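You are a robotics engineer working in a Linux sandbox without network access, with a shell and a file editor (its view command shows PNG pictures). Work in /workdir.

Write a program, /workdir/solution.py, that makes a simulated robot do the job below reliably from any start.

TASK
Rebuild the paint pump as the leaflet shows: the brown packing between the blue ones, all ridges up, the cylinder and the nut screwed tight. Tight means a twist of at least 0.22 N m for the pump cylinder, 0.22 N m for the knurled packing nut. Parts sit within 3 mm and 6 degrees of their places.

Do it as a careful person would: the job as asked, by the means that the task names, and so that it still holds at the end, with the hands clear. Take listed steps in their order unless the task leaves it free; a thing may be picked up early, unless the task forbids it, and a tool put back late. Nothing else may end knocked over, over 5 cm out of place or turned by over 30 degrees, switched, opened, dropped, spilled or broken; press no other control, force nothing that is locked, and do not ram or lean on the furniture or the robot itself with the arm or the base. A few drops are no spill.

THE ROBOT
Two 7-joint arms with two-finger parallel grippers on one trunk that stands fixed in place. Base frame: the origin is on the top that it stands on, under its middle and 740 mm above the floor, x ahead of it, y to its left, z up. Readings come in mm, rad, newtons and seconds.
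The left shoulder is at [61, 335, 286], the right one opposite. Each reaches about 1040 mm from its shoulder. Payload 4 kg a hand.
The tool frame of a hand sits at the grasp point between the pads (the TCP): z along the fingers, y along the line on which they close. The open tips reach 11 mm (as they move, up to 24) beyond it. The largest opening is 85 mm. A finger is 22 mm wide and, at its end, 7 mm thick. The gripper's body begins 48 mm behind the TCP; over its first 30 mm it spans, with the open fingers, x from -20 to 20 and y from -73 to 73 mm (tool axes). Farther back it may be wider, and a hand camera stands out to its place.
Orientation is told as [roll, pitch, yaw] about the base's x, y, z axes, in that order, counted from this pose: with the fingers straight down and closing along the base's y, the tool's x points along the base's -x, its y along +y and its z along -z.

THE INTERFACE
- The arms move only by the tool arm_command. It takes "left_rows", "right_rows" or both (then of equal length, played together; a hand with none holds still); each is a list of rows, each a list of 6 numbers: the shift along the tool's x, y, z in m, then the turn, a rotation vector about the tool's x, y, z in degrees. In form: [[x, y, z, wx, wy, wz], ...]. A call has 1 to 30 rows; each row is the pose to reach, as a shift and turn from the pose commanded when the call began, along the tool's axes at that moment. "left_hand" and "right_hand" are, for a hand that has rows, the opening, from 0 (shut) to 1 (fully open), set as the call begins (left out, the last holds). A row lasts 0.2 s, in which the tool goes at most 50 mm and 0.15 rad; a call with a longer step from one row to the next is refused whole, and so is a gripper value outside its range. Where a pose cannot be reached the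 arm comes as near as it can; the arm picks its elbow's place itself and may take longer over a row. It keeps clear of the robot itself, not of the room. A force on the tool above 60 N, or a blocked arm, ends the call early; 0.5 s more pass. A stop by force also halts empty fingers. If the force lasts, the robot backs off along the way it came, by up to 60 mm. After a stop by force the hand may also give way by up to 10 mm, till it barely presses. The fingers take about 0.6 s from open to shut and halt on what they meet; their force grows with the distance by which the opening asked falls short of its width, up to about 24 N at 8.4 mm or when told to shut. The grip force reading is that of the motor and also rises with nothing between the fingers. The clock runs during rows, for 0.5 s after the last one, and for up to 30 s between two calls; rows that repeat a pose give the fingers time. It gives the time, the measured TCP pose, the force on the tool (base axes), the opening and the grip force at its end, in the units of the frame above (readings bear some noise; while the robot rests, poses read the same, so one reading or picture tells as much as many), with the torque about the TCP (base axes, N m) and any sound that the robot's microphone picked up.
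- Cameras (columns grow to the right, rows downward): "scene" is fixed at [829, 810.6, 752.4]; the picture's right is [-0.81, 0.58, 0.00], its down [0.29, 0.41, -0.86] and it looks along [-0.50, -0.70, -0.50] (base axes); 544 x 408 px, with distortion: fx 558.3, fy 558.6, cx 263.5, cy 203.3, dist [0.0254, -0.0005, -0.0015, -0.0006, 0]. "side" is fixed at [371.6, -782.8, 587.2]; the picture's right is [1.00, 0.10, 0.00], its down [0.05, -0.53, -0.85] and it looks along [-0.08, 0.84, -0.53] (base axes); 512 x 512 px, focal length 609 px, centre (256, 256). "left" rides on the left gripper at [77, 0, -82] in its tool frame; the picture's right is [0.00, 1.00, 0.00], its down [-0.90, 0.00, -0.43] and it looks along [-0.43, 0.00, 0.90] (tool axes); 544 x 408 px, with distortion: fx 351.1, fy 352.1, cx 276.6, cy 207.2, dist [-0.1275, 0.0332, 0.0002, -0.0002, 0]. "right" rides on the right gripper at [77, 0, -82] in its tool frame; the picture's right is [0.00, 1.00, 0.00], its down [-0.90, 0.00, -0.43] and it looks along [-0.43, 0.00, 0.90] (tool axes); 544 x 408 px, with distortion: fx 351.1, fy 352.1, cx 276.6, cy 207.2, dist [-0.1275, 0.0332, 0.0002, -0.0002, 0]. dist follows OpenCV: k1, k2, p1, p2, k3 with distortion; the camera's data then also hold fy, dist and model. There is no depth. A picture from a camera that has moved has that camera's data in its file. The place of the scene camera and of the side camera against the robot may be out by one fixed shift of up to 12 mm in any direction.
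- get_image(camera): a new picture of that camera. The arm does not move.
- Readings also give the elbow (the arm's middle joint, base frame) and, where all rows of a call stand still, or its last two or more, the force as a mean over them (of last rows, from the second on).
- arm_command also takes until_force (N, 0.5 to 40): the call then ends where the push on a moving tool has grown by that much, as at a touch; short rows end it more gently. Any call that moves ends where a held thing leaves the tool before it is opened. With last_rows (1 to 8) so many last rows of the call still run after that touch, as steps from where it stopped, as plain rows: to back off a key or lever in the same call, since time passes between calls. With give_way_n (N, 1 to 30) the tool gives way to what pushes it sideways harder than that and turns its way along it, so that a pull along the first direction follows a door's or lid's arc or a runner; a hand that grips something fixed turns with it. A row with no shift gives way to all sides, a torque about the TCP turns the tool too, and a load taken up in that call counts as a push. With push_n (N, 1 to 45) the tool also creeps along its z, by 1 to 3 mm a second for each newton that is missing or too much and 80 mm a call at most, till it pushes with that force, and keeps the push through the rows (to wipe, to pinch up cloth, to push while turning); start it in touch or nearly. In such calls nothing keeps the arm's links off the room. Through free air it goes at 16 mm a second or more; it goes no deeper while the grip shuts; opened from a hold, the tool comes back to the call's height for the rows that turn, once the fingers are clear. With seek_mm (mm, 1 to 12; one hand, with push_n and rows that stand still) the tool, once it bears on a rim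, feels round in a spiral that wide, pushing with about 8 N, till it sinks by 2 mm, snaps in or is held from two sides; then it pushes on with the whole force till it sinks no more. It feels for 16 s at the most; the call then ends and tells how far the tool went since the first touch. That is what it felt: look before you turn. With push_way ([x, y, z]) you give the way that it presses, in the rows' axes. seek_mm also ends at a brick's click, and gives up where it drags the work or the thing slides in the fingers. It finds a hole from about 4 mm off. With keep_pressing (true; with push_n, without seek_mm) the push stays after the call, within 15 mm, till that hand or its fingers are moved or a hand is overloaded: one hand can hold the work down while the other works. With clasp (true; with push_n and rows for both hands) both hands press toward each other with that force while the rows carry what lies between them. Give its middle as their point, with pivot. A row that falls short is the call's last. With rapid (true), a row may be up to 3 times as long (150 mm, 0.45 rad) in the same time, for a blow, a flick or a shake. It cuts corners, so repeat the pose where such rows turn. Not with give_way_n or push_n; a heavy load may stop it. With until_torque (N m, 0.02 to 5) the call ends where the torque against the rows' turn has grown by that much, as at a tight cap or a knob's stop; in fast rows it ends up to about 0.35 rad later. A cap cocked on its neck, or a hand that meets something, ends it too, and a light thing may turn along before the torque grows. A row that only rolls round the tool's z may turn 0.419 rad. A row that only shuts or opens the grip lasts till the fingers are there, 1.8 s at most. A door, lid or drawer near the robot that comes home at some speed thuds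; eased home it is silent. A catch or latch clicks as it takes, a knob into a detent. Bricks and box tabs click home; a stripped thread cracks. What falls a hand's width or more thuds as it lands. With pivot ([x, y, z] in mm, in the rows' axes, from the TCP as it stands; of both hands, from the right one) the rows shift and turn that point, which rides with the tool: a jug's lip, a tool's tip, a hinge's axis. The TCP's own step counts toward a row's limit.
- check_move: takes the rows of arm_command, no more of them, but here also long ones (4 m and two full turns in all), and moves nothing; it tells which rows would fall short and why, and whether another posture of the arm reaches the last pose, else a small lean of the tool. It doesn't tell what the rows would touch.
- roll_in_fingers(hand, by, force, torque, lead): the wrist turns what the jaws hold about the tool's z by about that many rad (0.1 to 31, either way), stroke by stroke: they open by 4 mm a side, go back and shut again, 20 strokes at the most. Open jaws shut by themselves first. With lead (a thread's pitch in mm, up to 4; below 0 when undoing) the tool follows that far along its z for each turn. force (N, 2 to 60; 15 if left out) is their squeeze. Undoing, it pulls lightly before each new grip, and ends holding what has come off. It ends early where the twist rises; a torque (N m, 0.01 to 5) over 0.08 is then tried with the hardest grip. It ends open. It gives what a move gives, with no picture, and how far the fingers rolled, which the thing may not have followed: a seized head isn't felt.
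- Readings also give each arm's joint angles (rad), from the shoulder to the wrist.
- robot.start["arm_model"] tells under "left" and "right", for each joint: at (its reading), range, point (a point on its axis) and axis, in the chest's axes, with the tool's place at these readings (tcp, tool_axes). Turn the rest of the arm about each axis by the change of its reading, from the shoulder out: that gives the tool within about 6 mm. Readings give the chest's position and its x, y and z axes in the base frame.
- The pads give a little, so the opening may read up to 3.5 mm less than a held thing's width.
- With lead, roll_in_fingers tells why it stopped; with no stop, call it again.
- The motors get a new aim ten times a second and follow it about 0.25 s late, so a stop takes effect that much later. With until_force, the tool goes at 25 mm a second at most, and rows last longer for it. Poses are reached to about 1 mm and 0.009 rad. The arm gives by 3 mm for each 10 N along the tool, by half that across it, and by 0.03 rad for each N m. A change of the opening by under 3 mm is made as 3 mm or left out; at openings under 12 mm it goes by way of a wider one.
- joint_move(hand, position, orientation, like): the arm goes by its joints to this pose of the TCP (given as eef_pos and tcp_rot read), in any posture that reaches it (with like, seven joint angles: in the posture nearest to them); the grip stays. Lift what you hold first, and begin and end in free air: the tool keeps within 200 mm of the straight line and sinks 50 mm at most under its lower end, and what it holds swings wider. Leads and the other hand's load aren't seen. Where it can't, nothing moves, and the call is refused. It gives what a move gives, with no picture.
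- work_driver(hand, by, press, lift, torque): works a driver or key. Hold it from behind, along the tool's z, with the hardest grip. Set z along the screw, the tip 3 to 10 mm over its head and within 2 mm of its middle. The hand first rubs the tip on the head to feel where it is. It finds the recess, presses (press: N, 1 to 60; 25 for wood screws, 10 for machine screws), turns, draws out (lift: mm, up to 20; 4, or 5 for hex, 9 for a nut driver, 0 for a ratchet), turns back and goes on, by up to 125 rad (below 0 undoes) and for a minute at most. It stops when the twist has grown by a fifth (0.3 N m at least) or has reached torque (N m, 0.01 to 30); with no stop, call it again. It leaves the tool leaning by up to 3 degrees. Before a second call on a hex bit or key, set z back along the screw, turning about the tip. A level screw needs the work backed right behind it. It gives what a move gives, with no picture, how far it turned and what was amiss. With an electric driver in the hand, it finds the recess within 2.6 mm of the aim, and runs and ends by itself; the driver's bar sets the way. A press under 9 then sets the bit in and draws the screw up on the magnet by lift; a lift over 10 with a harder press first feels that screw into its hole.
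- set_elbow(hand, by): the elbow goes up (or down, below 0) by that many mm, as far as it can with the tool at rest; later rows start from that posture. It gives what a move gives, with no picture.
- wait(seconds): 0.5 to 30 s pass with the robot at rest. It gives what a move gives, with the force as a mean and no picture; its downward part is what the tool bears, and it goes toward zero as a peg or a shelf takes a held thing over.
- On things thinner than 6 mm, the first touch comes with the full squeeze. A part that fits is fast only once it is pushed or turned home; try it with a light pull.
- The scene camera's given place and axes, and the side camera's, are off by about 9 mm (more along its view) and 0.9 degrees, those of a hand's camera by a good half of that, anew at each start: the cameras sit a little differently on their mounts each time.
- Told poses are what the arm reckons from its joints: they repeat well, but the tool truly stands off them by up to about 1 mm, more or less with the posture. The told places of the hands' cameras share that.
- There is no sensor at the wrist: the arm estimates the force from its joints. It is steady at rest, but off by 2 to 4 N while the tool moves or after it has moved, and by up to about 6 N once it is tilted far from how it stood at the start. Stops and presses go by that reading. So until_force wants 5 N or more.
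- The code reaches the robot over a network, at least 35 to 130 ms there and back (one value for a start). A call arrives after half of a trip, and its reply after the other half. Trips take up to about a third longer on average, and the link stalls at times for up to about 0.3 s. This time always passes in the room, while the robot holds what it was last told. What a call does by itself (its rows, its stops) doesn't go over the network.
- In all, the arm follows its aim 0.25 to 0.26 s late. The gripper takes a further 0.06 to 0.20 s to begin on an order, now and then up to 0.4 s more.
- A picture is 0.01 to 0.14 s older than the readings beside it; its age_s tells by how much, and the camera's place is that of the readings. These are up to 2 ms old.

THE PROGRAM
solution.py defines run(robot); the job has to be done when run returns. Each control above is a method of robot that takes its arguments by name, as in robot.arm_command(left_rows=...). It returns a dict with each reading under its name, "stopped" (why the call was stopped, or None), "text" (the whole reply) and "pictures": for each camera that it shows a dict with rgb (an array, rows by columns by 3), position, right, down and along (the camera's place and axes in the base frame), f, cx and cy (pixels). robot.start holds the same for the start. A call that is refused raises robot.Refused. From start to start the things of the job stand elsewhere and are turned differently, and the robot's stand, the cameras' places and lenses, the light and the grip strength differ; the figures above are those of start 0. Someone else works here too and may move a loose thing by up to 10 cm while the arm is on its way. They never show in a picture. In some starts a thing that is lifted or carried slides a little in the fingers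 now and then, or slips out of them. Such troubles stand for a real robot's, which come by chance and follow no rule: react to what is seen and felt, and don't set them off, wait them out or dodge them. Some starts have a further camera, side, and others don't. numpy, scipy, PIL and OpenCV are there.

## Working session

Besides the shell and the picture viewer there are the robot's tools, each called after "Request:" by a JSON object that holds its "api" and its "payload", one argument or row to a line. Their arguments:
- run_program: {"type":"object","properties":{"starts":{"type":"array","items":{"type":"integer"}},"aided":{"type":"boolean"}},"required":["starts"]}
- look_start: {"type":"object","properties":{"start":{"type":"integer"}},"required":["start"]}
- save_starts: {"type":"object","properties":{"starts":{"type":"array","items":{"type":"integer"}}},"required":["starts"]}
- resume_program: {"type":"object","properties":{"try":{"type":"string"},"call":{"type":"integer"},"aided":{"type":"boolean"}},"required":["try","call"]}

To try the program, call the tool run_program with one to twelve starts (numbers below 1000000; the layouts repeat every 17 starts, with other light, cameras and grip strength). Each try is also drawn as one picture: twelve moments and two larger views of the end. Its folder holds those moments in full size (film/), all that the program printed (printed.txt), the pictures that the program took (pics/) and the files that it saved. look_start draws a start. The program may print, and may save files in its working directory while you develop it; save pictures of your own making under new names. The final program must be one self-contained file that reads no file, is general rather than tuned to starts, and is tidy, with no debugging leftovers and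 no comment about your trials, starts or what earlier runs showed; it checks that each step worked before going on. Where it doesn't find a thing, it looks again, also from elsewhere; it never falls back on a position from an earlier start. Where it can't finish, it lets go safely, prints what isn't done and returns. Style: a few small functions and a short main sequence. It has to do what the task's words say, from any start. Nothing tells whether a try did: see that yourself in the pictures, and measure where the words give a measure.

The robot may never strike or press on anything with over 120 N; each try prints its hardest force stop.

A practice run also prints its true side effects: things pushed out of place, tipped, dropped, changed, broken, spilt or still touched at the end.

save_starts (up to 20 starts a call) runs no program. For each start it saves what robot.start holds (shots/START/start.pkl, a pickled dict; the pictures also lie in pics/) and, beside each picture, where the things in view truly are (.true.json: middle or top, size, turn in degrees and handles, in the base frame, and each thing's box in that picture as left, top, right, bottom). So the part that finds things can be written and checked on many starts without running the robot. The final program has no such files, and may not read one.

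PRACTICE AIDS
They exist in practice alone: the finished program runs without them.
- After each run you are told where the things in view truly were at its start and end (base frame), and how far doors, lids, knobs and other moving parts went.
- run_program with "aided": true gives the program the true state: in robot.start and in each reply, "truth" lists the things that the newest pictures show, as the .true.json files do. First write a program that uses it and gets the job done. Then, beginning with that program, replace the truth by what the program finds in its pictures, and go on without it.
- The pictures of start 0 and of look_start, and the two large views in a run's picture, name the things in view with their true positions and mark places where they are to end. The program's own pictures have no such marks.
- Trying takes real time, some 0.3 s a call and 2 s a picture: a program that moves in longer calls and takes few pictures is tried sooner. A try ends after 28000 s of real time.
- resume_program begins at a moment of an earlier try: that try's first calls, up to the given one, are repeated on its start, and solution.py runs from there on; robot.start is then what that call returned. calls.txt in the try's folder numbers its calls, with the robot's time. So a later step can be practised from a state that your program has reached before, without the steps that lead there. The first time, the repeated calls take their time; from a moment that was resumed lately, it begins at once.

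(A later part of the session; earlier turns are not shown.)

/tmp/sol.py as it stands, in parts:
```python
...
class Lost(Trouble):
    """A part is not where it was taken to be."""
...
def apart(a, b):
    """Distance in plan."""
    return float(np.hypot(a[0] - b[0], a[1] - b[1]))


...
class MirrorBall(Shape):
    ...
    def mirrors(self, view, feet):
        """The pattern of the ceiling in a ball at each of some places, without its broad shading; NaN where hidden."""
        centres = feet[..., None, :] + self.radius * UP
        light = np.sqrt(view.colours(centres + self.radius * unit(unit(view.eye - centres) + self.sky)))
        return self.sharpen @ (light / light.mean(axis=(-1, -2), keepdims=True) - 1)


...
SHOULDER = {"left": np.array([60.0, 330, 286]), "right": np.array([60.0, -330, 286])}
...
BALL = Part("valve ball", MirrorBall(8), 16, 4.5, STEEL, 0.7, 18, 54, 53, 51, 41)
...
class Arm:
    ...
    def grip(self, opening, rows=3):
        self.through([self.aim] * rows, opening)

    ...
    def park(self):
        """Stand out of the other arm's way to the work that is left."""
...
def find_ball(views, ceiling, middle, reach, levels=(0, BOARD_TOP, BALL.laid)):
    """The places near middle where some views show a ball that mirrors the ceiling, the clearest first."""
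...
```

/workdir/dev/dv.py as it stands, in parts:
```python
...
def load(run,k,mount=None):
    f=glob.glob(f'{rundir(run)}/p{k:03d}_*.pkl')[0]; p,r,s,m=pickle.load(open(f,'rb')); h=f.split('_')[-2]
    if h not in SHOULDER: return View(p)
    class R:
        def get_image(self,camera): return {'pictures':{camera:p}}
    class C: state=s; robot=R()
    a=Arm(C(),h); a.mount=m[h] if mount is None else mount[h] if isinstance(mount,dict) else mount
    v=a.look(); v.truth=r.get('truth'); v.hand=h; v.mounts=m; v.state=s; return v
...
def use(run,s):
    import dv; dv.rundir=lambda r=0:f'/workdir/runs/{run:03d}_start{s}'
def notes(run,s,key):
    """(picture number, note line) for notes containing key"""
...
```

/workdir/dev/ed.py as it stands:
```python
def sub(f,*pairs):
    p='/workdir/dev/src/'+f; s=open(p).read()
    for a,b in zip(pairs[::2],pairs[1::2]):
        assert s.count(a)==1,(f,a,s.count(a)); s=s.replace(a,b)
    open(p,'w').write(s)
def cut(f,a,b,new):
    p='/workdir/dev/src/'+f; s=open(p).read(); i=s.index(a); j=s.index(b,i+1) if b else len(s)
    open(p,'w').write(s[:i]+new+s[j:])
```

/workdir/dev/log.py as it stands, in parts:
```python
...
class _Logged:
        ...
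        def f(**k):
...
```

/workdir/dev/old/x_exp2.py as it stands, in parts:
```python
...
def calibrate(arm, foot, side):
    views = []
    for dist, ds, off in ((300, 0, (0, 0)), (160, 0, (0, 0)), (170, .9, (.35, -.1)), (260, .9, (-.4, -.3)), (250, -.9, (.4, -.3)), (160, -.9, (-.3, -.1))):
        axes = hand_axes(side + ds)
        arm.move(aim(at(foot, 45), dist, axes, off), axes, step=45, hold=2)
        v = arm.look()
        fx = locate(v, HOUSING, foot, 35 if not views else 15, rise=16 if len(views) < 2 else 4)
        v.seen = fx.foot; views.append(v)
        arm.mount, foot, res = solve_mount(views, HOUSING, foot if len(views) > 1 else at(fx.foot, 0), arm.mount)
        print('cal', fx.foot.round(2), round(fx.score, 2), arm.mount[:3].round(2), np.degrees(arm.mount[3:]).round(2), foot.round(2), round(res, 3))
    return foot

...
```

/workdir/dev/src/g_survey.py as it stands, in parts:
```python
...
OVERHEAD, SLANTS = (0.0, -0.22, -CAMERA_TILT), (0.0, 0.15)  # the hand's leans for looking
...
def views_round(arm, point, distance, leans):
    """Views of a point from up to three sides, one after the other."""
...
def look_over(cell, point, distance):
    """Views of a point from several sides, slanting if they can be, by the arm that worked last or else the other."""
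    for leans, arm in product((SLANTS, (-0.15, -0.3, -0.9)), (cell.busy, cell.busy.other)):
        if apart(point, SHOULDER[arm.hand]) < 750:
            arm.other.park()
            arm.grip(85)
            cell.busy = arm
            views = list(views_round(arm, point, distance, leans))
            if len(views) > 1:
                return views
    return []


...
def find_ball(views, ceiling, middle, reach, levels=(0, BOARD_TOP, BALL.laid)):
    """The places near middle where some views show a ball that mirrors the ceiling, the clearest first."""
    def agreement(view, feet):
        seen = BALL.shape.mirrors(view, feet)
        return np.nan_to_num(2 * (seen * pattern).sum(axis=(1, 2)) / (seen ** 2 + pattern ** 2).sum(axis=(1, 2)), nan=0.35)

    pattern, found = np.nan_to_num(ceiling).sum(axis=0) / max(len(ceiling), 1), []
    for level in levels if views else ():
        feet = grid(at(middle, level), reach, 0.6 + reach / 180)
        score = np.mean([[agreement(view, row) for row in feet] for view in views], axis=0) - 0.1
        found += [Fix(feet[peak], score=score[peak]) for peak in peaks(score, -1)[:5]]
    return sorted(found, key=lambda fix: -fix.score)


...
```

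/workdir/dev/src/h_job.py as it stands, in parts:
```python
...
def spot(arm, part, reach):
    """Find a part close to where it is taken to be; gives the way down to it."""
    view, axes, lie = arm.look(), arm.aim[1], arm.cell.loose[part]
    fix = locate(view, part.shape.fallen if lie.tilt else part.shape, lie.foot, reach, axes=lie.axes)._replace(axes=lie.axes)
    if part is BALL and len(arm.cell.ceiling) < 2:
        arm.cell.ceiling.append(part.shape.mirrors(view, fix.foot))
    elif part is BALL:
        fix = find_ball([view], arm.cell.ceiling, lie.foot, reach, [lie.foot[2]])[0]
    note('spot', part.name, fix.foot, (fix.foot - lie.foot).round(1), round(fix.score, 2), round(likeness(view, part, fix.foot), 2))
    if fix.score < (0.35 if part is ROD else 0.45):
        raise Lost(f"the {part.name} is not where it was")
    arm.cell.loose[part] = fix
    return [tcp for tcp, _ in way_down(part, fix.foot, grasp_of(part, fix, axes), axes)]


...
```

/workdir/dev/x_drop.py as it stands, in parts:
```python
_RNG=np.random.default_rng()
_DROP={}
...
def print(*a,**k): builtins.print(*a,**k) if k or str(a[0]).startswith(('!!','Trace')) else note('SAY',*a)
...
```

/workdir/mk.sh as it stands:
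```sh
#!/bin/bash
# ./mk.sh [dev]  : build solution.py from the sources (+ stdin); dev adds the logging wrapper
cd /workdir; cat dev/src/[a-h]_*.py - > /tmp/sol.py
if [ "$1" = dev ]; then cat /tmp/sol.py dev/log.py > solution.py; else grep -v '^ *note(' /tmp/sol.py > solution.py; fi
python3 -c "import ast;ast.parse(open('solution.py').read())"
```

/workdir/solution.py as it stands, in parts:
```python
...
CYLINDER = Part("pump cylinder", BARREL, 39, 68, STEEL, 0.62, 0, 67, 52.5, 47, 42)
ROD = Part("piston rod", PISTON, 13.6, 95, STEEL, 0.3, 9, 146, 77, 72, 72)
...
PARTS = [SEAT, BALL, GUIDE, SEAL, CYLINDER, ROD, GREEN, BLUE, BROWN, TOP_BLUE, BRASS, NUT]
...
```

View /workdir/runs/046_start42/film.png

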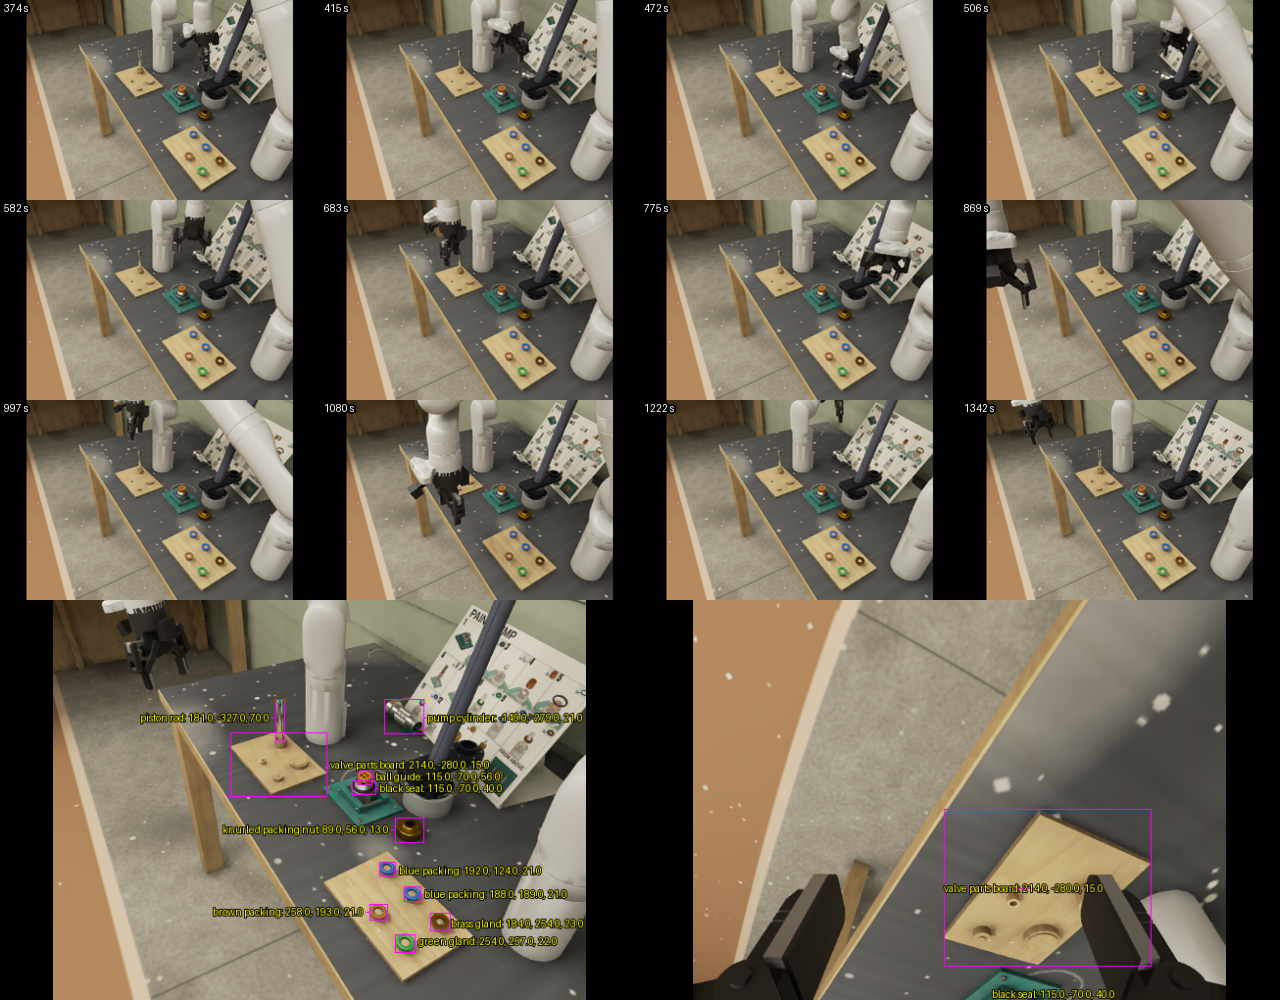

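```bash
cd /workdir && cut -c1-150 runs/046_start42/log.txt | sed -n '145,400p' | grep -E "#|picture" | head -70; sed -n 1,70p dev/src/g_survey.py; cat dev/src/d_plan.py
```

```text
 129 picture 35 left
 131 picture 36 left
   # wide pump cylinder [ -54. -306.   10.] [([-149.0, -278.0, 21.0], 0.47)] 4
 135 picture 37 left
 137 picture 38 left
 140 picture 39 left
   # wide pump cylinder [ 146. -306.   10.] [] 0
 144 picture 40 left
 146 picture 41 left
 148 picture 42 left
   # wide pump cylinder [ 426. -132.   10.] [] 0
 151 picture 43 left
 153 picture 44 left
 155 picture 45 left
   # wide pump cylinder [353.  91.  10.] [] 0
 158 picture 46 left
 160 picture 47 left
 162 picture 48 left
   # wide pump cylinder [163. 229.  10.] [] 0
 165 picture 49 left
 167 picture 50 left
 169 picture 51 left
   # wide pump cylinder [-72. 229.  10.] [] 0
 173 picture 52 left
 180 picture 53 left
   # wide pump cylinder [-262.   91.   10.] [] 0
   # wide pump cylinder [-334. -132.   10.] [] 0
 191 picture 54 right
 193 picture 55 right
   # wide pump cylinder [-262. -356.   10.] [([-149.0, -279.0, 22.0], 0.48)] 5
 196 picture 56 right
 198 picture 57 right
 200 picture 58 right
   # wide pump cylinder [ -72. -494.   10.] [] 0
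 203 picture 59 right
 205 picture 60 right
 207 picture 61 right
   # wide pump cylinder [ 163. -494.   10.] [] 0
 210 picture 62 right
 212 picture 63 right
 214 picture 64 right
   # wide pump cylinder [ 353. -356.   10.] [] 0
   # Traceback (most recent call last):


# ---------------------------------------------------------------- finding things

OVERHEAD, SLANTS = (0.0, -0.22, -CAMERA_TILT), (0.0, 0.15)  # the hand's leans for looking


def is_teal(colours):
    red, green, blue = np.moveaxis(colours, -1, 0)
    return (green > 1.3 * red) & (blue > 1.1 * red) & (green > blue)


def vise_guess(view):
    """The place of the largest teal patch in a picture."""
    count, _, stats, middles = cv2.connectedComponentsWithStats(is_teal(view.blurred).astype(np.uint8))
    return at(view.on_level(middles[1 + stats[1:, cv2.CC_STAT_AREA].argmax()], 12), 0) if count > 1 else None


def plate_bearing(view, vise):
    """The bearing of the short sides of the vise's plate, which stands square to the bench."""
    points = grid(at(vise, 8), 110, 1.5)
    teal = is_teal(view.colours(points))
    dy, dx = np.gradient(cv2.GaussianBlur(teal.astype(float), (0, 0), 2))
    side = np.angle(((dx + 1j * dy) ** 4).sum()) / 4
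    return min(side, side + np.pi / 2, key=lambda side: np.std(points[teal] @ toward(side)))


def calibrate(arm):
    """Look at the empty housing from several sides to learn how the camera sits and where the pump is."""
    def stances(side, distance, turn, off):
        return arm.viewpoints(at(foot, 45), distance, SLANTS, [side + turn], off)

    tour = [(300, 0, (0, 0)), (260, -0.9, (0.4, -0.3)), (185, -0.9, (-0.3, -0.1)),
            (260, 0.9, (-0.4, -0.3)), (185, 0.9, (0.35, -0.1)), (180, 0, (0, 0))]
    foot, views, edges = arm.cell.vise, [], []
    side = min(SIDES, key=lambda side: sum(min([s.cost for s in stances(side, *stop)] + [20]) for stop in tour))
    for distance, turn, off in islice(tour, 12):
        fix = Fix(foot, score=0)
        with suppress(NoWay):
            arm.travel([s for more in (0, -0.3, 0.3, -0.6, 0.6) for s in stances(side, distance, turn + more, off)[:1]])
            view = arm.look()
            fix = locate(view, HOUSING, foot, 15 if views else 35, rise=16 if len(views) < 2 else 4)
        if fix.score > 0.5:
            views.append(view)
            edges.append(view.edges_near(HOUSING, fix.foot, fix.axes, 2))
            arm.mount, foot, misfit = solve_mount(views, edges, arm.mount, foot)
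        else:
            tour.append((distance / 2 + 90, 0.7 * turn, off))
        note('cal', fix.foot, round(fix.score, 2), arm.mount[:3], np.degrees(arm.mount[3:]), foot, views and round(misfit, 3))
    if len(views) < 4 or misfit > 1.2:
        raise Trouble(f"the {arm.hand} camera can't make out the housing")
    arm.mount, arm.pump, _ = solve_mount(views, [v.edges_near(HOUSING, foot, np.eye(3), 1.5) for v in views], arm.mount, foot)
    note('calibrated', arm.hand, arm.mount[:3], np.degrees(arm.mount[3:]), arm.pump, _)
    return views


def leaflet_edge(views, vise, facing):
    """The best fit of the leaflet's front edge, white behind dark, across a bearing: score, middle, bearing."""
    depths, offsets = np.arange(110, 320, 3.0), np.arange(-450, 451, 10.0)
    points = vise + depths[:, None, None] * toward(facing) + offsets[:, None] * toward(facing + np.pi / 2)
    votes = []
    for view in views:
        light = view.colours(points).min(axis=2)
        step = np.log(np.maximum(light[3:-1], light[4:]) / np.maximum(light[:-4], light[1:-3]))
        votes.append(np.nan_to_num(np.clip(step, 0, 0.6) - 0.2))
    score = cv2.blur(np.sum(votes, axis=0).clip(-0.2, 0.4), (43, 1))[:, 21:-21]
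    row, column = np.unravel_index(score.argmax(), score.shape)
    return score[row, column], points[row + 2, column + 21], facing




# ---------------------------------------------------------------- keeping clear

Load = namedtuple("Load", "foot up low high radius width")  # a held thing and a rod that holds it, in the tool's frame
Stance = namedtuple("Stance", "cost tcp axes joints")
NO_LOAD = Load(*np.zeros((4, 3)), 0.0, 0.0)
NO_STANCE = Stance(np.inf, None, None, None)
SIDES = circle(24)


def ranked(stances):
    return sorted((stance for stance in stances if stance.cost < np.inf), key=lambda stance: stance.cost)


class Space:
    """Where an arm may go: clear of things and of its mate, the other arm (both given as spheres),
    and of the wall and its shelf behind the vise."""

    def __init__(self, hand, things, mate, vise, back, width, load):
        self.hand, self.spheres = hand, np.vstack([things, mate])
        self.berth = np.vstack([mate + [0, 0, 0, 14], beads(at(mate[0], 0), mate[0, :3], 57)])  # which the robot insists on
        self.vise, self.back, self.width, self.load = vise, back, width, load

    def wall_gap(self, points, radius):
        room = 490 - (points - self.vise) @ self.back
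        return np.minimum(room, 0.53 * room + 0.85 * (634 - points[:, 2])) - radius

    def headroom(self, elbow):
        return np.maximum(180 - (elbow - self.vise) @ self.back, 700 - elbow[..., 2])

    def arm_gaps(self, elbow, wrist):
        shoulder = SHOULDER[self.hand]
        return np.c_[rod_gap(shoulder + 0.4 * (elbow - shoulder), elbow, 58, self.spheres),
                     rod_gap(elbow, wrist, 56, self.spheres), self.wall_gap(elbow, 60), self.headroom(elbow)]

    def hand_gaps(self, tcp, axes):
        wrist, flange = tcp - HAND * axes[..., 2], tcp - 170 * axes[..., 2]
        _, _, low, high, radius, _ = self.load
        wall = [self.wall_gap(wrist, 55), self.wall_gap(tcp - 50 * axes[..., 2], 75), self.wall_gap(tcp + axes @ CAMERA, 30)]
        return np.c_[rod_gap(wrist, flange, 50, self.spheres), hand_gap(tcp, axes, self.width, self.spheres),
                     rod_gap(tcp + axes @ low, tcp + axes @ high, radius, self.spheres), np.min(wall, axis=0),
                     15 + 3 * hand_gap(tcp, axes, 72, self.berth)]

    def stance(self, poses, now):
        """The easiest posture for the first of some poses, from which the others can be reached."""
        def crowding(gaps):
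            return np.where(gaps < 3, np.inf, (np.maximum(30 - gaps, 0) / 10) ** 2).sum(axis=-1)

        tcp, axes = (np.array(column) for column in zip(*poses))
        spans = length(tcp - HAND * axes[..., 2] - SHOULDER[self.hand])
        if spans.min() < 258 or spans.max() > 722:
            return NO_STANCE
        gaps = self.hand_gaps(tcp, axes)
        gaps[1:][-2:, 2] = 30  # a load may touch things where it lies
        cost = crowding(gaps.min(axis=0)) + (max(spans.max() - 690, 0) / 20) ** 2
        if cost == np.inf:
            return NO_STANCE
        first, last = postures(self.hand, *poses[0]), postures(self.hand, *poses[-1])
        gaps = [self.arm_gaps(*skeleton(self.hand, joints[:, 0])[:2]) for joints in (first, last)]
        cost = cost + crowding(np.minimum(*gaps)) + SWIVELS ** 2
        nearest = np.abs(wrap(first[:, :, None] - last[:, None])).sum(axis=3).argmin(axis=2)
        last = first + wrap(np.take_along_axis(last, nearest[..., None], 1) - first)
        bent = np.maximum(np.abs(first), np.abs(last))
        strain = np.where(bent > JOINT_LIMITS - 0.05, np.inf, 3 * np.maximum(bent - JOINT_EASE, 0) ** 2)
        cost = cost[:, None] + strain.sum(axis=2) + 0.25 * np.abs(first - now).sum(axis=2)
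        cost[np.abs(first - now)[..., 2] > 3] += 10
        cost[(first * now < 0)[..., [3, 5]].any(axis=2) | (np.abs(first - now)[..., 4] > 3)] = np.inf
        cost[np.abs((first * SENSE[self.hand])[..., [0, 2]].sum(axis=2)) > 3] = np.inf  # wound round its own back
        if self.headroom(SHOULDER[self.hand] + UPPER_ARM * UP) < 20:  # the elbow can't swing over the shoulder
            cost[first[..., 1] * now[1] < 0] = np.inf
        best = np.unravel_index(cost.argmin(), cost.shape)
        return Stance(cost[best], *poses[0], first[best])

    def gaps(self, joints):
        """How far each piece of the arm stays from things on its way, and the hand from the boards."""
        elbow, wrist, tcp, axes = skeleton(self.hand, joints)
        height = np.minimum(tcp[:, 2] - 70, (tcp + axes @ self.load.low)[:, 2] - self.load.radius - 35)
        return np.c_[self.hand_gaps(tcp, axes), self.arm_gaps(elbow, wrist), height]

    def free(self, start, end):
        """Whether the way by the joints from one posture to another is clear; its ends may be close to things."""
        share = np.linspace(0, 1, int(np.abs(end - start).max() / 0.05) + 3)[:, None]
        way = start + share * (end - start)
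        _, _, tcp, axes = skeleton(self.hand, way)
        stray = length(np.cross(tcp - tcp[0], unit(tcp[-1] - tcp[0] + 1e-6)))
        tilts = np.arccos(-axes[:, 2, 2].clip(-1, 1))
        if stray.max() > 170 or tcp[:, 2].min() < tcp[[0, -1], 2].min() - 35 or tilts.max() > max(0.5, *tilts[[0, -1]]) + 0.15:
            return False
        gaps = self.gaps(way)
        return (gaps > (1 - share) * np.minimum(gaps[0], 25) + share * np.minimum(gaps[-1], 25) - 7).all()

    def routes(self, start, goal):
        """Clear ways from one posture to another, as lists of postures; the shortest come first."""
        if self.free(start, goal):
            yield [goal]
        n = 2500
        share = np.clip(CHANCE.uniform(-0.3, 1.3, (n, 1)), 0, 1)
        stops = start + share * (goal - start) + CHANCE.normal(0, 1, (n, 7)) * CHANCE.uniform(0.05, 0.5, (n, 1))
        stops[:, 6] += CHANCE.normal(0, 0.5, n)
        stops = stops[(np.abs(stops) < JOINT_LIMITS - 0.1).all(axis=1) & (np.abs(stops[:, [3, 5]]) > 0.45).all(axis=1)]
        stops = stops[skeleton(self.hand, stops)[3][:, 2, 2] < -np.cos(0.45)]
        gaps = self.gaps(np.vstack([start, goal, stops]))
        nodes = np.vstack([start, goal, stops[(gaps[2:] > np.minimum(gaps[:2].min(axis=0) + 15, 25)).all(axis=1)]])
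        change = np.abs(nodes[:, None] - nodes)
        costs = (0.5 + change.max(axis=2) + 0.3 * change.sum(axis=2)) * (1 - np.eye(len(nodes)))
        ways, spent, offers = {0: []}, np.zeros(len(nodes)), np.full_like(costs, np.inf)
        offers[0, 2:] = costs[0, 2:] + 2 * costs[2:, 1]
        for _ in range(600):
            a, b = np.unravel_index(offers.argmin(), offers.shape)
            if offers[a, b] == np.inf:
                return
            offers[a, b] = np.inf
            if not self.free(nodes[a], nodes[b]):
                continue
            if b == 1:
                yield ways[a] + [goal]
            else:
                ways[b], spent[b] = ways[a] + [nodes[b]], spent[a] + costs[a, b]
                offers[b] = spent[b] + costs[b] + 2 * costs[:, 1]
                offers[:, list(ways)] = np.inf
```

```bash
cd /workdir && ls runs/046_start42/pics | head -80 | tr '\n' ' '; cat dev/view.py; cat dev/dv.py
```

```text
195_left.json 195_left.png 206_left.json 206_left.png 208_left.json 208_left.png 211_left.json 211_left.png 213_left.json 213_left.png 216_left.json 216_left.png 221_left.json 221_left.png 223_left.json 223_left.png 233_left.json 233_left.png 235_left.json 235_left.png 237_left.json 237_left.png 241_left.json 241_left.png 244_left.json 244_left.png 246_left.json 246_left.png 250_left.json 250_left.png 252_left.json 252_left.png 262_left.json 262_left.png 265_left.json 265_left.png 267_left.json 267_left.png 270_left.json 270_left.png 273_left.json 273_left.png 275_left.json 275_left.png 279_left.json 279_left.png 281_left.json 281_left.png 283_left.json 283_left.png 287_left.json 287_left.png 289_left.json 289_left.png 291_left.json 291_left.png 296_left.json 296_left.png 301_left.json 301_left.png 307_left.json 307_left.png 314_right.json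 314_right.png 317_right.json 317_right.png 327_left.json 327_left.png 333_left.json 333_left.png 337_left.json 337_left.png 339_left.json 339_left.png 344_left.json 344_left.png 346_left.json 346_left.png 349_left.json 349_left.png import pickle,cv2,numpy as np,sys,glob
def mont(ims,cols=3,scale=1):
    h=max(i.shape[0] for i in ims); w=max(i.shape[1] for i in ims)
    ims=[cv2.copyMakeBorder(i,0,h-i.shape[0],0,w-i.shape[1],cv2.BORDER_CONSTANT) for i in ims]
    while len(ims)%cols: ims.append(ims[0]*0)
    m=np.vstack([np.hstack(ims[i:i+cols]) for i in range(0,len(ims),cols)])
    return cv2.resize(m,None,fx=scale,fy=scale,interpolation=cv2.INTER_CUBIC if scale>1 else cv2.INTER_AREA) if scale!=1 else m
if __name__=='__main__':
    fs=sorted(sum([glob.glob(a) for a in sys.argv[3:]],[]))
    ims=[]
    for f in fs:
        im=cv2.imread(f) if f.endswith('png') else pickle.load(open(f,'rb'))[0]['rgb'][:,:,::-1].copy()
        cv2.putText(im,f.split('/')[-1][:-4],(4,14),0,.5,(0,255,255),1); ims.append(im)
    cv2.imwrite('/tmp/m.png',mont(ims,int(sys.argv[1]),float(sys.argv[2])))
import sys,glob,pickle,json; sys.path.insert(0,'/workdir'); sys.path.insert(0,'/workdir/dev')
import types
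S=types.ModuleType('S'); exec(''.join(open(f).read() for f in sorted(glob.glob('/workdir/dev/src/[a-h]_*.py'))),S.__dict__); S.note=lambda *a:print('   #',*a)
globals().update({k:v for k,v in S.__dict__.items() if not k.startswith('__')})
from view import mont
np.set_printoptions(precision=2,suppress=True,linewidth=200)
def rundir(run): return glob.glob(f'/workdir/runs/{run:03d}_*')[0]
def load(run,k,mount=None):
    f=glob.glob(f'{rundir(run)}/p{k:03d}_*.pkl')[0]; p,r,s,m=pickle.load(open(f,'rb')); h=f.split('_')[-2]
    if h not in SHOULDER: return View(p)
    class R:
        def get_image(self,camera): return {'pictures':{camera:p}}
    class C: state=s; robot=R()
    a=Arm(C(),h); a.mount=m[h] if mount is None else mount[h] if isinstance(mount,dict) else mount
    v=a.look(); v.truth=r.get('truth'); v.hand=h; v.mounts=m; v.state=s; return v
def show(v,items,centre,half=40,sc=4,gamma=1):
    u,w=np.round(v.project(centre)).astype(int)
    im=cv2.getRectSubPix(v.rgb[:,:,::-1].copy(),(2*half+1,2*half+1),(float(u),float(w)))
    im=cv2.resize(im,None,fx=sc,fy=sc,interpolation=cv2.INTER_CUBIC)
    if gamma!=1: im=((im/255.)**gamma*255).astype(np.uint8)
    for sh,fx in items:
        _,px,_=v.trace(sh,fx[0],fx[1]); px=px[v.shows(px)]
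        for q in (px-[u-half,w-half]+.5)*sc-.5: cv2.circle(im,tuple(np.round(q).astype(int).tolist()),1,(255,0,255),-1)
    return im
def use(run,s):
    import dv; dv.rundir=lambda r=0:f'/workdir/runs/{run:03d}_start{s}'
def notes(run,s,key):
    """(picture number, note line) for notes containing key"""
    n=0; out=[]
    for l in open(f'/workdir/runs/{run:03d}_start{s}/log.txt'):
        w=l.split()
        if len(w)>2 and w[1]=='picture': n=int(w[2])
        elif l.startswith('   #') and key in l: out.append((n,l[5:].strip()))
    return out
```

```bash
cd /workdir && python3 - <<'E'
import sys; sys.path.insert(0,'dev')
from ed import sub
sub('g_survey.py', '''    for leans, arm in product((SLANTS, (-0.15, -0.3, -0.9)), (cell.busy, cell.busy.other)):
        if apart(point, SHOULDER[arm.hand]) < 750:
            arm.other.park()
            arm.grip(85)
            cell.busy = arm
            views = list(views_round(arm, point, distance, leans))
            if len(views) > 1:
                return views
    return []
''', '''    views = []
    for leans, arm in product((SLANTS, (-0.15, -0.3, -0.9)), (cell.busy, cell.busy.other)):
        if len(views) < 2 and apart(point, SHOULDER[arm.hand]) < 750:
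            arm.other.park()
            arm.grip(85)
            cell.busy = arm
            views += views_round(arm, point, distance, leans)
    return views
''')
E
cat dev/x_drop.py; cat dev/src/b_vision.py
```

```text
_RNG=np.random.default_rng()
_DROP={}
_place=place
def place(arm,part):
    if not _DROP.pop(part,0): return _place(arm,part)
    if _RNG.uniform()<0.55:
        arm.move(arm.aim[0]+_RNG.uniform(0,80)*arm.aim[1][:,2]); step=_RNG.uniform(0,10)*UP
    else:
        space=arm.space(part.opening,without=[HOUSING])
        goal=arm.stances(space,lambda axes:place_way(part,arm.pump,arm.load,axes),[upright_lean(arm.load)])[0]
        route=[arm.joints]+next(arm.space().routes(arm.joints,goal.joints))
        s=_RNG.uniform(0.05,0.7)*(len(route)-1); k=int(s); q=route[k]+(s-k)*(route[k+1]-route[k])
        for w in route[1:k+1]+[q]: arm.swing(w,*skeleton(arm.hand,w)[2:])
        step=unit(at(goal.tcp-arm.tcp,0))*_RNG.uniform(0,12)
    tcp,axes=arm.aim
    note('DROP',part.name,(tcp+axes@arm.load.foot).round(),step.round(),arm.cell.state['clock'])
    arm.load=NO_LOAD
    arm.through([(tcp+k*step,axes) for k in (1,2,3)],part.width+_RNG.uniform(3,9))
    raise Slipped('dropped on purpose')
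_search=search
def search(cell,part,tried):
    cell.deadline=min(cell.deadline,cell.t0+450)
    if cell.state['clock']>cell.t0+600: raise Trouble('time cap')
    _search(cell,part,tried)
import builtins
def print(*a,**k): builtins.print(*a,**k) if k or str(a[0]).startswith(('!!','Trace')) else note('SAY',*a)
def run(robot):
    cell=Cell(robot); survey(cell)
    for p in PARTS: _DROP[p]=_RNG.uniform()<_SHARE
    for part in PARTS:
        cell.t0=cell.state['clock']
        if cell.t0>_CAP: return
        try:
            fit(cell,part)
            if part in STROKES: tighten(cell,part)
        except Trouble as e:
            print('!!',part.name,e); note('!!',part.name,e); cell.loose.pop(part,0)
            if part in (CYLINDER,ROD): return
_SHARE,_CAP=0.8,1900

# ---------------------------------------------------------------- seeing round things

class Shape:
    """A solid of revolution: its half section as (radius, height) corners, the corners that
    show as edges (the clearest first), and the upright walls whose flanks show."""

    def __init__(self, section, edges, walls=()):
        self.section, self.corners = np.array(section, float), list(edges)
        self.edges, self.walls = self.section[self.corners], walls
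        self.radius, self.height = self.section.max(axis=0)
        solid = np.zeros((1500, 300), np.uint8)
        cv2.fillPoly(solid, [np.round((self.section + [0, 10]) * 10).astype(np.int32)], 1)
        self.solid = cv2.erode(solid, np.ones((3, 3), np.uint8))

    @cached_property
    def fallen(self):
        """The same with all its outer walls and the edges of its underside."""
        walls = [(r, low + 1, high - 1) for (r, low), (next_r, high) in zip(self.section, self.section[1:])
                 if abs(next_r - r) < 0.5 and high > low + 6]
        return Shape(self.section, [k for k in dict.fromkeys([1, *self.corners, 0]) if self.section[k, 0]], walls)

    def depth(self, up):
        """How far it reaches below its foot when its axis points along up."""
        return (self.section[:, 0] * np.hypot(*up[:2]) - self.section[:, 1] * up[2]).max()

    def outline(self, eye):
        """Points and tangents of the edges that can be seen from eye, in the shape's frame."""
        points, tangents = [], []
        for r, z in self.edges:
            out = toward(circle(24 + 2.5 * r))
            points.append(r * out + z * UP)
            tangents.append(np.cross(UP, out))
        for r, low, high in self.walls:
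            if np.hypot(*eye[:2]) > 1.5 * r:
                z = np.arange(low, high, 1.5)
                for a in bearing(eye) + np.arccos(r / np.hypot(*eye[:2])) * np.array([-1, 1]):
                    points.append(np.c_[r * np.cos(a) + 0 * z, r * np.sin(a) + 0 * z, z])
                    tangents.append(np.tile(UP, (len(z), 1)))
        points, tangents = np.vstack(points), np.vstack(tangents)
        steps = np.r_[np.arange(0.4, 5, 0.4), np.arange(5, 110, 1.5)]
        ray = points[:, None] + unit(eye - points)[:, None] * steps[:, None]
        row = np.clip(np.round((ray[..., 2] + 10) * 10), 0, 1499).astype(int)
        column = np.clip(np.round(np.hypot(ray[..., 0], ray[..., 1]) * 10), 0, 299).astype(int)
        seen = ~self.solid[row, column].any(axis=1)
        return points[seen], tangents[seen]


class Torus(Shape):
    def __init__(self, radius, height):
        super().__init__([(radius, height / 2), (radius - height / 2, 0), (radius - height / 2, height)], [0])

    def outline(self, eye):
        out = toward(circle(80))
        middle = out * (self.radius - self.height / 2) + self.height / 2 * UP
        across = unit(np.cross(np.cross(UP, out), eye - middle)) * self.height / 2
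        return middle + across, np.cross(UP, out)


class MirrorBall(Shape):
    """What shows of a polished ball is the mirrored rim of what it rests on, and within that the ceiling."""

    def __init__(self, radius):
        super().__init__([(0.8 * radius, 1.2 * radius), (radius, radius), (0, 0), (0, 2 * radius)], [0])
        rise = np.linspace(1, 0, 120)[:, None]
        self.sky = rise * UP + np.sqrt(1 - rise ** 2) * toward(2.4 * np.arange(120))  # directions, evenly spread
        near = np.exp(-2 * length(self.sky[:, None] - self.sky) ** 2)
        self.sharpen = np.eye(120) - near / near.sum(axis=1, keepdims=True) + 0.5 / 120

    def outline(self, eye):
        points = self.radius * (UP + unit(unit(eye - self.radius * UP) + unit(toward(circle(48)) - 0.27 * UP)))
        return points, unit(np.roll(points, -1, axis=0) - np.roll(points, 1, axis=0))

    def mirrors(self, view, feet):
        """The pattern of the ceiling in a ball at each of some places, without its broad shading; NaN where hidden."""
        centres = feet[..., None, :] + self.radius * UP
        light = np.sqrt(view.colours(centres + self.radius * unit(unit(view.eye - centres) + self.sky)))
        return self.sharpen @ (light / light.mean(axis=(-1, -2), keepdims=True) - 1)


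class View:
    """A picture and the pose of its camera, corrected by the error of the camera's mount."""

    def __init__(self, picture, mount=np.zeros(6)):
        self.rgb = picture["rgb"]
        self.size = np.array(self.rgb.shape[1::-1])
        self.focal = np.array([picture["f"], picture.get("fy", picture["f"])])
        self.middle = np.array([picture["cx"], picture["cy"]])
        self.dist = np.array(picture.get("dist", np.zeros(5)), float)
        self.told = (np.array(picture["position"], float),
                     np.array([picture[k] for k in ("right", "down", "along")], float).T)
        self.free = np.ones(self.rgb.shape[:2], np.uint8)
        self.remount(mount)

    def remount(self, mount):
        position, axes = self.told
        self.eye, self.axes = position + axes @ mount[:3], axes @ turned(mount[3:])

    def project(self, points):
        local = (np.asarray(points, float) - self.eye) @ self.axes
        depth = np.maximum(local[..., 2], 1.0)
        x, y = np.clip(local[..., 0] / depth, -2, 2), np.clip(local[..., 1] / depth, -2, 2)
        k1, k2, p1, p2, k3 = self.dist
        r = x * x + y * y
        gain = 1 + r * (k1 + r * (k2 + r * k3))
        bent = np.stack([x * gain + 2 * p1 * x * y + p2 * (r + 2 * x * x),
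                         y * gain + p1 * (r + 2 * y * y) + 2 * p2 * x * y], axis=-1)
        return bent * self.focal + self.middle

    def on_level(self, pixel, z):
        """Where the ray through a pixel meets the height z."""
        flat = ((np.asarray(pixel, float) - self.middle) / self.focal).reshape(1, 1, 2)
        ray = self.axes @ np.append(cv2.undistortPoints(flat, np.eye(3), self.dist).ravel(), 1)
        return self.eye + ray * (z - self.eye[2]) / ray[2]

    def shows(self, pixels):
        inside = ((pixels > 2) & (pixels < self.size - 3)).all(axis=-1)
        u, v = np.moveaxis(np.clip(np.round(pixels), 0, self.size - 1).astype(int), -1, 0)
        return inside & (self.free[v, u] > 0)

    def colours(self, points):
        """The colours at some points; NaN where they don't show."""
        pixels = self.project(points)
        found = cv2.remap(self.blurred, pixels.reshape(1, -1, 2).astype(np.float32), None, cv2.INTER_LINEAR)
        return np.where(self.shows(pixels)[..., None], found.reshape(np.shape(points)), np.nan)

    def scale(self, point):
        """Pixels to the millimetre at a point."""
        return self.focal[0] / np.linalg.norm(point - self.eye)

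    @cached_property
    def blurred(self):
        return cv2.GaussianBlur(self.rgb.astype(np.float32), (0, 0), 0.8) + 5

    @cached_property
    def smooth(self):
        return np.sqrt(self.blurred + 5) * (20 / np.sqrt(np.percentile(self.blurred, 70) / 135))

    @cached_property
    def edge_maps(self):
        """For twelve directions, how clearly an edge with that normal runs through each pixel."""
        gx = cv2.Sobel(self.smooth, -1, 1, 0, scale=0.125)
        gy = cv2.Sobel(self.smooth, -1, 0, 1, scale=0.125)
        xx, xy, yy = (gx * gx).sum(2), (gx * gy).sum(2), (gy * gy).sum(2)
        total = xx + yy + 1e-3
        maps = []
        for a in np.arange(12) * np.pi / 12:
            share = (xx * np.cos(a) ** 2 + xy * np.sin(2 * a) + yy * np.sin(a) ** 2) / total
            maps.append((share ** 4 * total / (total + 16) * self.free).astype(np.float32))
        return maps

    def trace(self, shape, foot, axes=np.eye(3)):
        """A shape's outline as it would show: its points, their pixels and normals there."""
        points, tangents = shape.outline((self.eye - foot) @ axes)
        world = foot + points @ axes.T
        pixels = self.project(world)
        along = unit(self.project(world + 0.1 * tangents @ axes.T) - pixels + 1e-9)
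        return points, pixels, np.c_[along[:, 1], -along[:, 0]]

    def match(self, shape, foot, reach, axes=np.eye(3)):
        """Slide a shape's outline over the picture by up to reach; gives the best score and shift."""
        _, pixels, normals = self.trace(shape, foot, axes)
        n = int(np.ceil(reach * self.scale(foot + shape.height * UP)))
        bins = np.round(np.arctan2(normals[:, 1], normals[:, 0]) * 12 / np.pi).astype(int) % 12
        votes, count = np.zeros((2, 2 * n + 1, 2 * n + 1), np.float32)
        for pixel, k in zip(np.round(pixels).astype(int), bins):
            (u0, v0), (u1, v1) = np.clip(pixel - n, 0, self.size), np.clip(pixel + n + 1, 0, self.size)
            window = np.s_[v0 - pixel[1] + n:v1 - pixel[1] + n, u0 - pixel[0] + n:u1 - pixel[0] + n]
            if u1 > u0 and v1 > v0:
                votes[window] += self.edge_maps[k][v0:v1, u0:u1]
                count[window] += self.free[v0:v1, u0:u1]
        score = votes / np.maximum(count, 0.7 * len(pixels) + 1)
        v, u = np.unravel_index(score.argmax(), score.shape)
        return float(score[v, u]), np.array([u - n, v - n], float)

    def edges_near(self, shape, foot, axes, width):
        """The edges within width pixels of a shape's outline: its points, their pixels and normals."""
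        points, pixels, normals = self.trace(shape, foot, axes)
        steps = np.arange(-width - 0.75, width + 0.76, 0.25)
        line = (pixels[:, None] + normals[:, None] * steps[:, None]).astype(np.float32)
        colour = cv2.remap(self.smooth, line[..., 0], line[..., 1], cv2.INTER_CUBIC)
        slope = np.linalg.norm(colour[:, 6:] - colour[:, :-6], axis=2)
        peak = slope.argmax(axis=1)
        good = (peak > 0) & (peak < slope.shape[1] - 1) & (slope.max(axis=1) > 5) & self.shows(pixels)
        found = pixels + normals * steps[peak + 3, None]
        return points[good], found[good], normals[good]

    def misfit(self, edges, foot, axes=np.eye(3)):
        points, pixels, normals = edges
        return ((self.project(foot + points @ axes.T) - pixels) * normals).sum(axis=1)


class Fix(namedtuple("Fix", "foot axes score", defaults=(np.eye(3), 0.0))):
    """How a round thing lies, and how well the pictures bear that out."""

    up = property(lambda self: self.axes[:, 2])
    tilt = property(lambda self: np.arccos(np.clip(self.axes[2, 2], -1, 1)).round(2))


def refine(views, shape, foot, rise=0.0, lean=0.0, axes=np.eye(3)):
    """Fit a shape to the edges round it. rise and lean tell how unsure its height and tilt are."""
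    def pose(x):
        turn = axes @ turned([x[3], x[4], 0])
        return foot + x[:3] + shape.height / 2 * (axes - turn)[:, 2], turn

    def residuals(x):
        return np.concatenate([v.misfit(e, *pose(x)) for v, e in zip(views, edges)] + [x / doubt])

    doubt = np.array([20, 20, rise + 1e-3, lean + 1e-5, lean + 1e-5])
    x = np.zeros(5)
    for width in (4, 4, 2.5, 1.5, 1.5) if lean > 0.1 else (2.5, 1.5, 1.5):
        edges = [v.edges_near(shape, *pose(x), width) for v in views]
        x = least_squares(residuals, x, loss="soft_l1", f_scale=0.3, x_scale=doubt, max_nfev=12).x
    return Fix(*pose(x), np.mean([v.match(shape, pose(x)[0], 0, pose(x)[1])[0] for v in views]))


def locate(view, shape, foot, reach, rise=0.0, lean=0.0, axes=np.eye(3)):
    """Find a shape within reach of a guess for its foot."""
    best = None
    for dz in np.linspace(-rise, rise, 2 * int(rise / 4) + 1) if rise >= 4 else [0.0]:
        guess = foot + dz * UP
        for span in (reach, min(reach, 3)):
            score, shift = view.match(shape, guess, span, axes)
            edge = guess + axes[:, 2] * shape.edges[:, 1].mean()
            guess = guess + view.on_level(view.project(edge) + shift, edge[2]) - edge
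        if best is None or score > best[0]:
            best = score, guess
    return refine([view], shape, best[1], rise, lean, axes)


def solve_mount(views, edges, mount, foot):
    """Fit the camera's mount and the place of a thing on the bench to its edges in several views."""
    def residuals(x):
        for view in views:
            view.remount(x[:6])
        return np.concatenate([v.misfit(e, at(x[6:], 0)) for v, e in zip(views, edges)] + [x[:6] / doubt[:6]])

    doubt = np.array([6, 6, 10, 0.01, 0.01, 0.01, 10, 10])
    x = least_squares(residuals, np.r_[mount, foot[:2]], loss="soft_l1", f_scale=0.3, x_scale=doubt, max_nfev=25).x
    return x[:6], at(x[6:], 0), float(np.median(np.abs(residuals(x))))
```

```bash
cd /workdir && cat > /tmp/tb.py <<'E'
import sys; sys.path.insert(0,'dev')
from dv import *
import dv,time
use(42,13)
sp=notes(42,13,'spot valve ball')[:2]; print(sp)
import re
ceil=[]
for n,l in sp:
    foot=np.array(l.split('[')[1].split(']')[0].split(),float)
    ceil.append(BALL.shape.mirrors(load(42,n),foot))
print(notes(42,13,'valve ball')[2:8])
vs=[load(42,k) for k in (43,44,45)]
t=time.time(); print([(f.foot,round(f.score,2)) for f in find_ball(vs,ceil,np.array([185,-70,10.]),30)[:3]],time.time()-t)
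t=time.time(); print([(f.foot,round(f.score,2)) for f in find_ball(vs,ceil,np.array([185,-70,10.]),150)[:3]],time.time()-t)
t=time.time(); f=find_ball(vs[:1],ceil,np.array([189,-76,9.]),12,[9.])[0]; print(f,f.tilt,time.time()-t)
t=time.time(); f=find_ball(vs[:1],ceil,np.array([189,-76,9.]),3,[9.])[0]; print(f,f.tilt,time.time()-t)
print(find_ball(vs,[],np.array([185,-70,10.]),30)[:1])
E
python3 /tmp/tb.py
```

```text
[(41, 'spot valve ball [ 246.51 -126.61   18.  ] [ 3.1 -2.5 -0. ] 0.6 0.84'), (42, 'spot valve ball [ 247.69 -126.5    18.  ] [ 1.2  0.1 -0. ] 0.6 0.81')]
[(42, 'spot valve ball [ 247.69 -126.5    18.  ] [ 1.2  0.1 -0. ] 0.6 0.81'), (42, 'DROP valve ball [192. -78. 117.] [-2.  2.  0.] 288.4'), (45, 'close valve ball [186. -70.   8.] 0.0 3 [188.08 -74.68  20.19] 0.0 0.31 0.31'), (48, 'wide valve ball [186. -70.  10.] [([247.0, -127.0, 16.0], 0.46)] 4'), (51, 'close valve ball [ 247. -127.   16.] 0.46 3 [ 246.83 -126.34   15.44] 0.0 0.44 0.44'), (55, 'close valve ball [ 69. -29.  10.] 0.42 0 [ 246.83 -126.34   15.44] 0.0 0.44 0.44')]
[(array([189.5 , -76.23,   9.  ]), np.float64(0.74)), (array([204.07, -69.33,   9.  ]), np.float64(0.5)), (array([196.4 , -66.27,   9.  ]), np.float64(0.44))] 0.842414379119873
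[(array([189.8 , -76.67,   9.  ]), np.float64(0.66)), (array([204.13, -69.5 ,   9.  ]), np.float64(0.51)), (array([196.97, -65.2 ,   9.  ]), np.float64(0.44))] 6.128056526184082
Fix(foot=array([189.67, -76.67,   9.  ]), axes=array([[1., 0., 0.],
       [0., 1., 0.],
       [0., 0., 1.]]), score=np.float64(0.7363700235020221)) 0.0 0.022452354431152344
Fix(foot=array([189.08, -76.53,   9.  ]), axes=array([[1., 0., 0.],
       [0., 1., 0.],
       [0., 0., 1.]]), score=np.float64(0.7428737636910626)) 0.0 0.0026509761810302734
[Fix(foot=array([ 155., -100.,    0.]), axes=array([[1., 0., 0.],
       [0., 1., 0.],
       [0., 0., 1.]]), score=np.float64(-0.1))]
```

```bash
cd /workdir && python3 - <<'E'
import sys; sys.path.insert(0,'dev')
from ed import sub
sub('h_job.py', '''    if part is BALL and len(arm.cell.ceiling) < 2:
        arm.cell.ceiling.append(part.shape.mirrors(view, fix.foot))
    elif part is BALL:
        fix = find_ball([view], arm.cell.ceiling, lie.foot, reach, [lie.foot[2]])[0]
''','''    if part is BALL and len(arm.cell.ceiling) > 1:
        fix = find_ball([view], arm.cell.ceiling, lie.foot, reach, [lie.foot[2]])[0]
''', '''        raise Lost(f"the {part.name} is not where it was")
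''','''        raise Lost(f"the {part.name} is not where it was")
    if part is BALL and len(arm.cell.ceiling) < 2:
        arm.cell.ceiling.append(part.shape.mirrors(view, fix.foot))
''')
sub('g_survey.py', 'np.nan_to_num(ceiling).sum(axis=0) / max(len(ceiling), 1), []', 'np.nan_to_num(ceiling).mean(axis=0), []',
 '''        if part is BALL:
            return find_ball''','''        if part is BALL and cell.ceiling:
            return find_ball''')
E
for d in runs/0[2-4]*_start*; do r=$(basename $d); case $r in 042*|043*|044*|045*|046*) continue;; esac; [ -f $d/log.txt ] && grep -qv DROP $d/log.txt && ! grep -q "# DROP" $d/log.txt && awk -v r=$r '/# fit /{p=$3" "$4} /heard: thud|left the|leaves the|no longer/{print r, p, $3, $4,$5,$6,$7,$8}' $d/log.txt; done | head -40; grep -l "slipped" runs/*/printed.txt | tr '\n' ' '
```

```text
028_start11 valve seat 91.5 arm_c l [114.0, -238.0, 70.1]
028_start11 valve seat 228.8 joint l [250.1, -303.0, 125.5]
028_start11 packing nut 717.5 arm_c r [465.5, -418.0, 151.6]
028_start11 packing nut 740.1 arm_c r [500.5, -321.7, 75.4]
028_start11 packing nut 923.4 joint r [376.1, -316.0, 245.0]
028_start2 brass gland 520.1 arm_c r [174.7, 241.1, 65.9]
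029_start6 piston rod 352.2 joint l [126.6, -15.4, 321.7]
030_start14 pump cylinder 1014.2 arm_c l [114.7, 30.4, 132.6]
030_start3 valve seat 237.1 arm_c r [40.1, 139.9, 30.3]
032_start35 valve seat 103.1 arm_c l [261.6, -135.7, 45.4]
032_start37 valve seat 100.9 arm_c l [132.2, -236.2, 48.6]
037_start42 valve seat 110.7 arm_c l [244.3, -208.3, 69.0]
037_start42 pump cylinder 274.9 arm_c l [-8.1, -188.9, 232.0]
040_start61 ball guide 228.2 joint r [286.3, -285.1, 151.8]
040_start63 packing nut 639.3 arm_c r [61.5, 102.2, 145.1]
041_start63 packing nut 600.7 arm_c r [61.5, 92.8, 67.2]
runs/028_start11/printed.txt runs/028_start2/printed.txt runs/029_start6/printed.txt runs/031_start9/printed.txt runs/037_start42/printed.txt runs/040_start61/printed.txt runs/040_start63/printed.txt runs/041_start63/printed.txt runs/046_start42/printed.txt 
```

```bash
cd /workdir && python3 - <<'E'
s=open('dev/x_drop.py').read()
s=s.replace("for p in PARTS: _DROP[p]=_RNG.uniform()<_SHARE","for p in (BALL,CYLINDER,ROD): _DROP[p]=1")
s=s.replace("for part in PARTS:\n        cell.t0","for part in PARTS[:6]:\n        cell.t0").replace("_SHARE,_CAP=0.8,1900","_CAP=1250").replace("cell.t0+450","cell.t0+350").replace("cell.t0+600","cell.t0+480")
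open('dev/x_drop3.py','w').write(s)
E
./mk.sh dev < dev/x_drop3.py; python3 -c "import ast;ast.parse(open('solution.py').read())"; tail -22 solution.py
```

```text
            s.state = r; s.k += 1
            h = s.h = k.get('hand') or ('left' if 'left_rows' in k else 'right' if 'right_rows' in k else s.h)
            extra = [l for l in r['text'].split('\n') if l.strip() and not l.startswith(('left_', 'right_', 'chest', 'clock', 'left joints allow', 'right joints allow'))]
            like = ['like', np.round(np.array(k['like']) - r[h + '_joint angles'], 1).tolist()] if 'like' in k and np.abs(np.array(k['like']) - r[h + '_joint angles']).max() > .15 else []
            print(f"{s.k:4d} {_time.time()-s.t0:5.0f} {r['clock']:6.1f} {name[:5]} {h[0]}", r[h+'_eef_pos'], np.round(r[h+'_tcp_rot'],2).tolist(), 'w', r[h+'_gripper_width'], r[h+'_finger_force'], 'F', r[h+'_force'], 'q', np.round(r[h+'_joint angles'], 1).tolist(), *like, *[e[:330] for e in extra], file=_LOG)
            return r
        return f
_CELL = []
_init = Cell.__init__
def _cinit(self, robot):
    _CELL.append(self); _init(self, robot)
Cell.__init__ = _cinit
_fit = fit
def fit(cell, part):
    d = dict(vise=cell.vise, back=cell.back, leaflet=cell.leaflet, top=cell.top, laid={p.name: f for p, f in cell.laid.items()}, loose={p.name: tuple(f) for p, f in cell.loose.items()}, busy=cell.busy.hand,
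             arms={h: (a.mount, a.pump) for h, a in cell.arms.items()})
    _pickle.dump(d, open(f'cell_{PARTS.index(part):02d}_{cell.robot.k}.pkl', 'wb')); note('fit', part.name, 'after call', cell.robot.k)
    _fit(cell, part)
_run = run
def run(robot):
    try: _run(_Logged(robot))
    except Exception: print(_tb.format_exc()[-900:]); note(_tb.format_exc())
```

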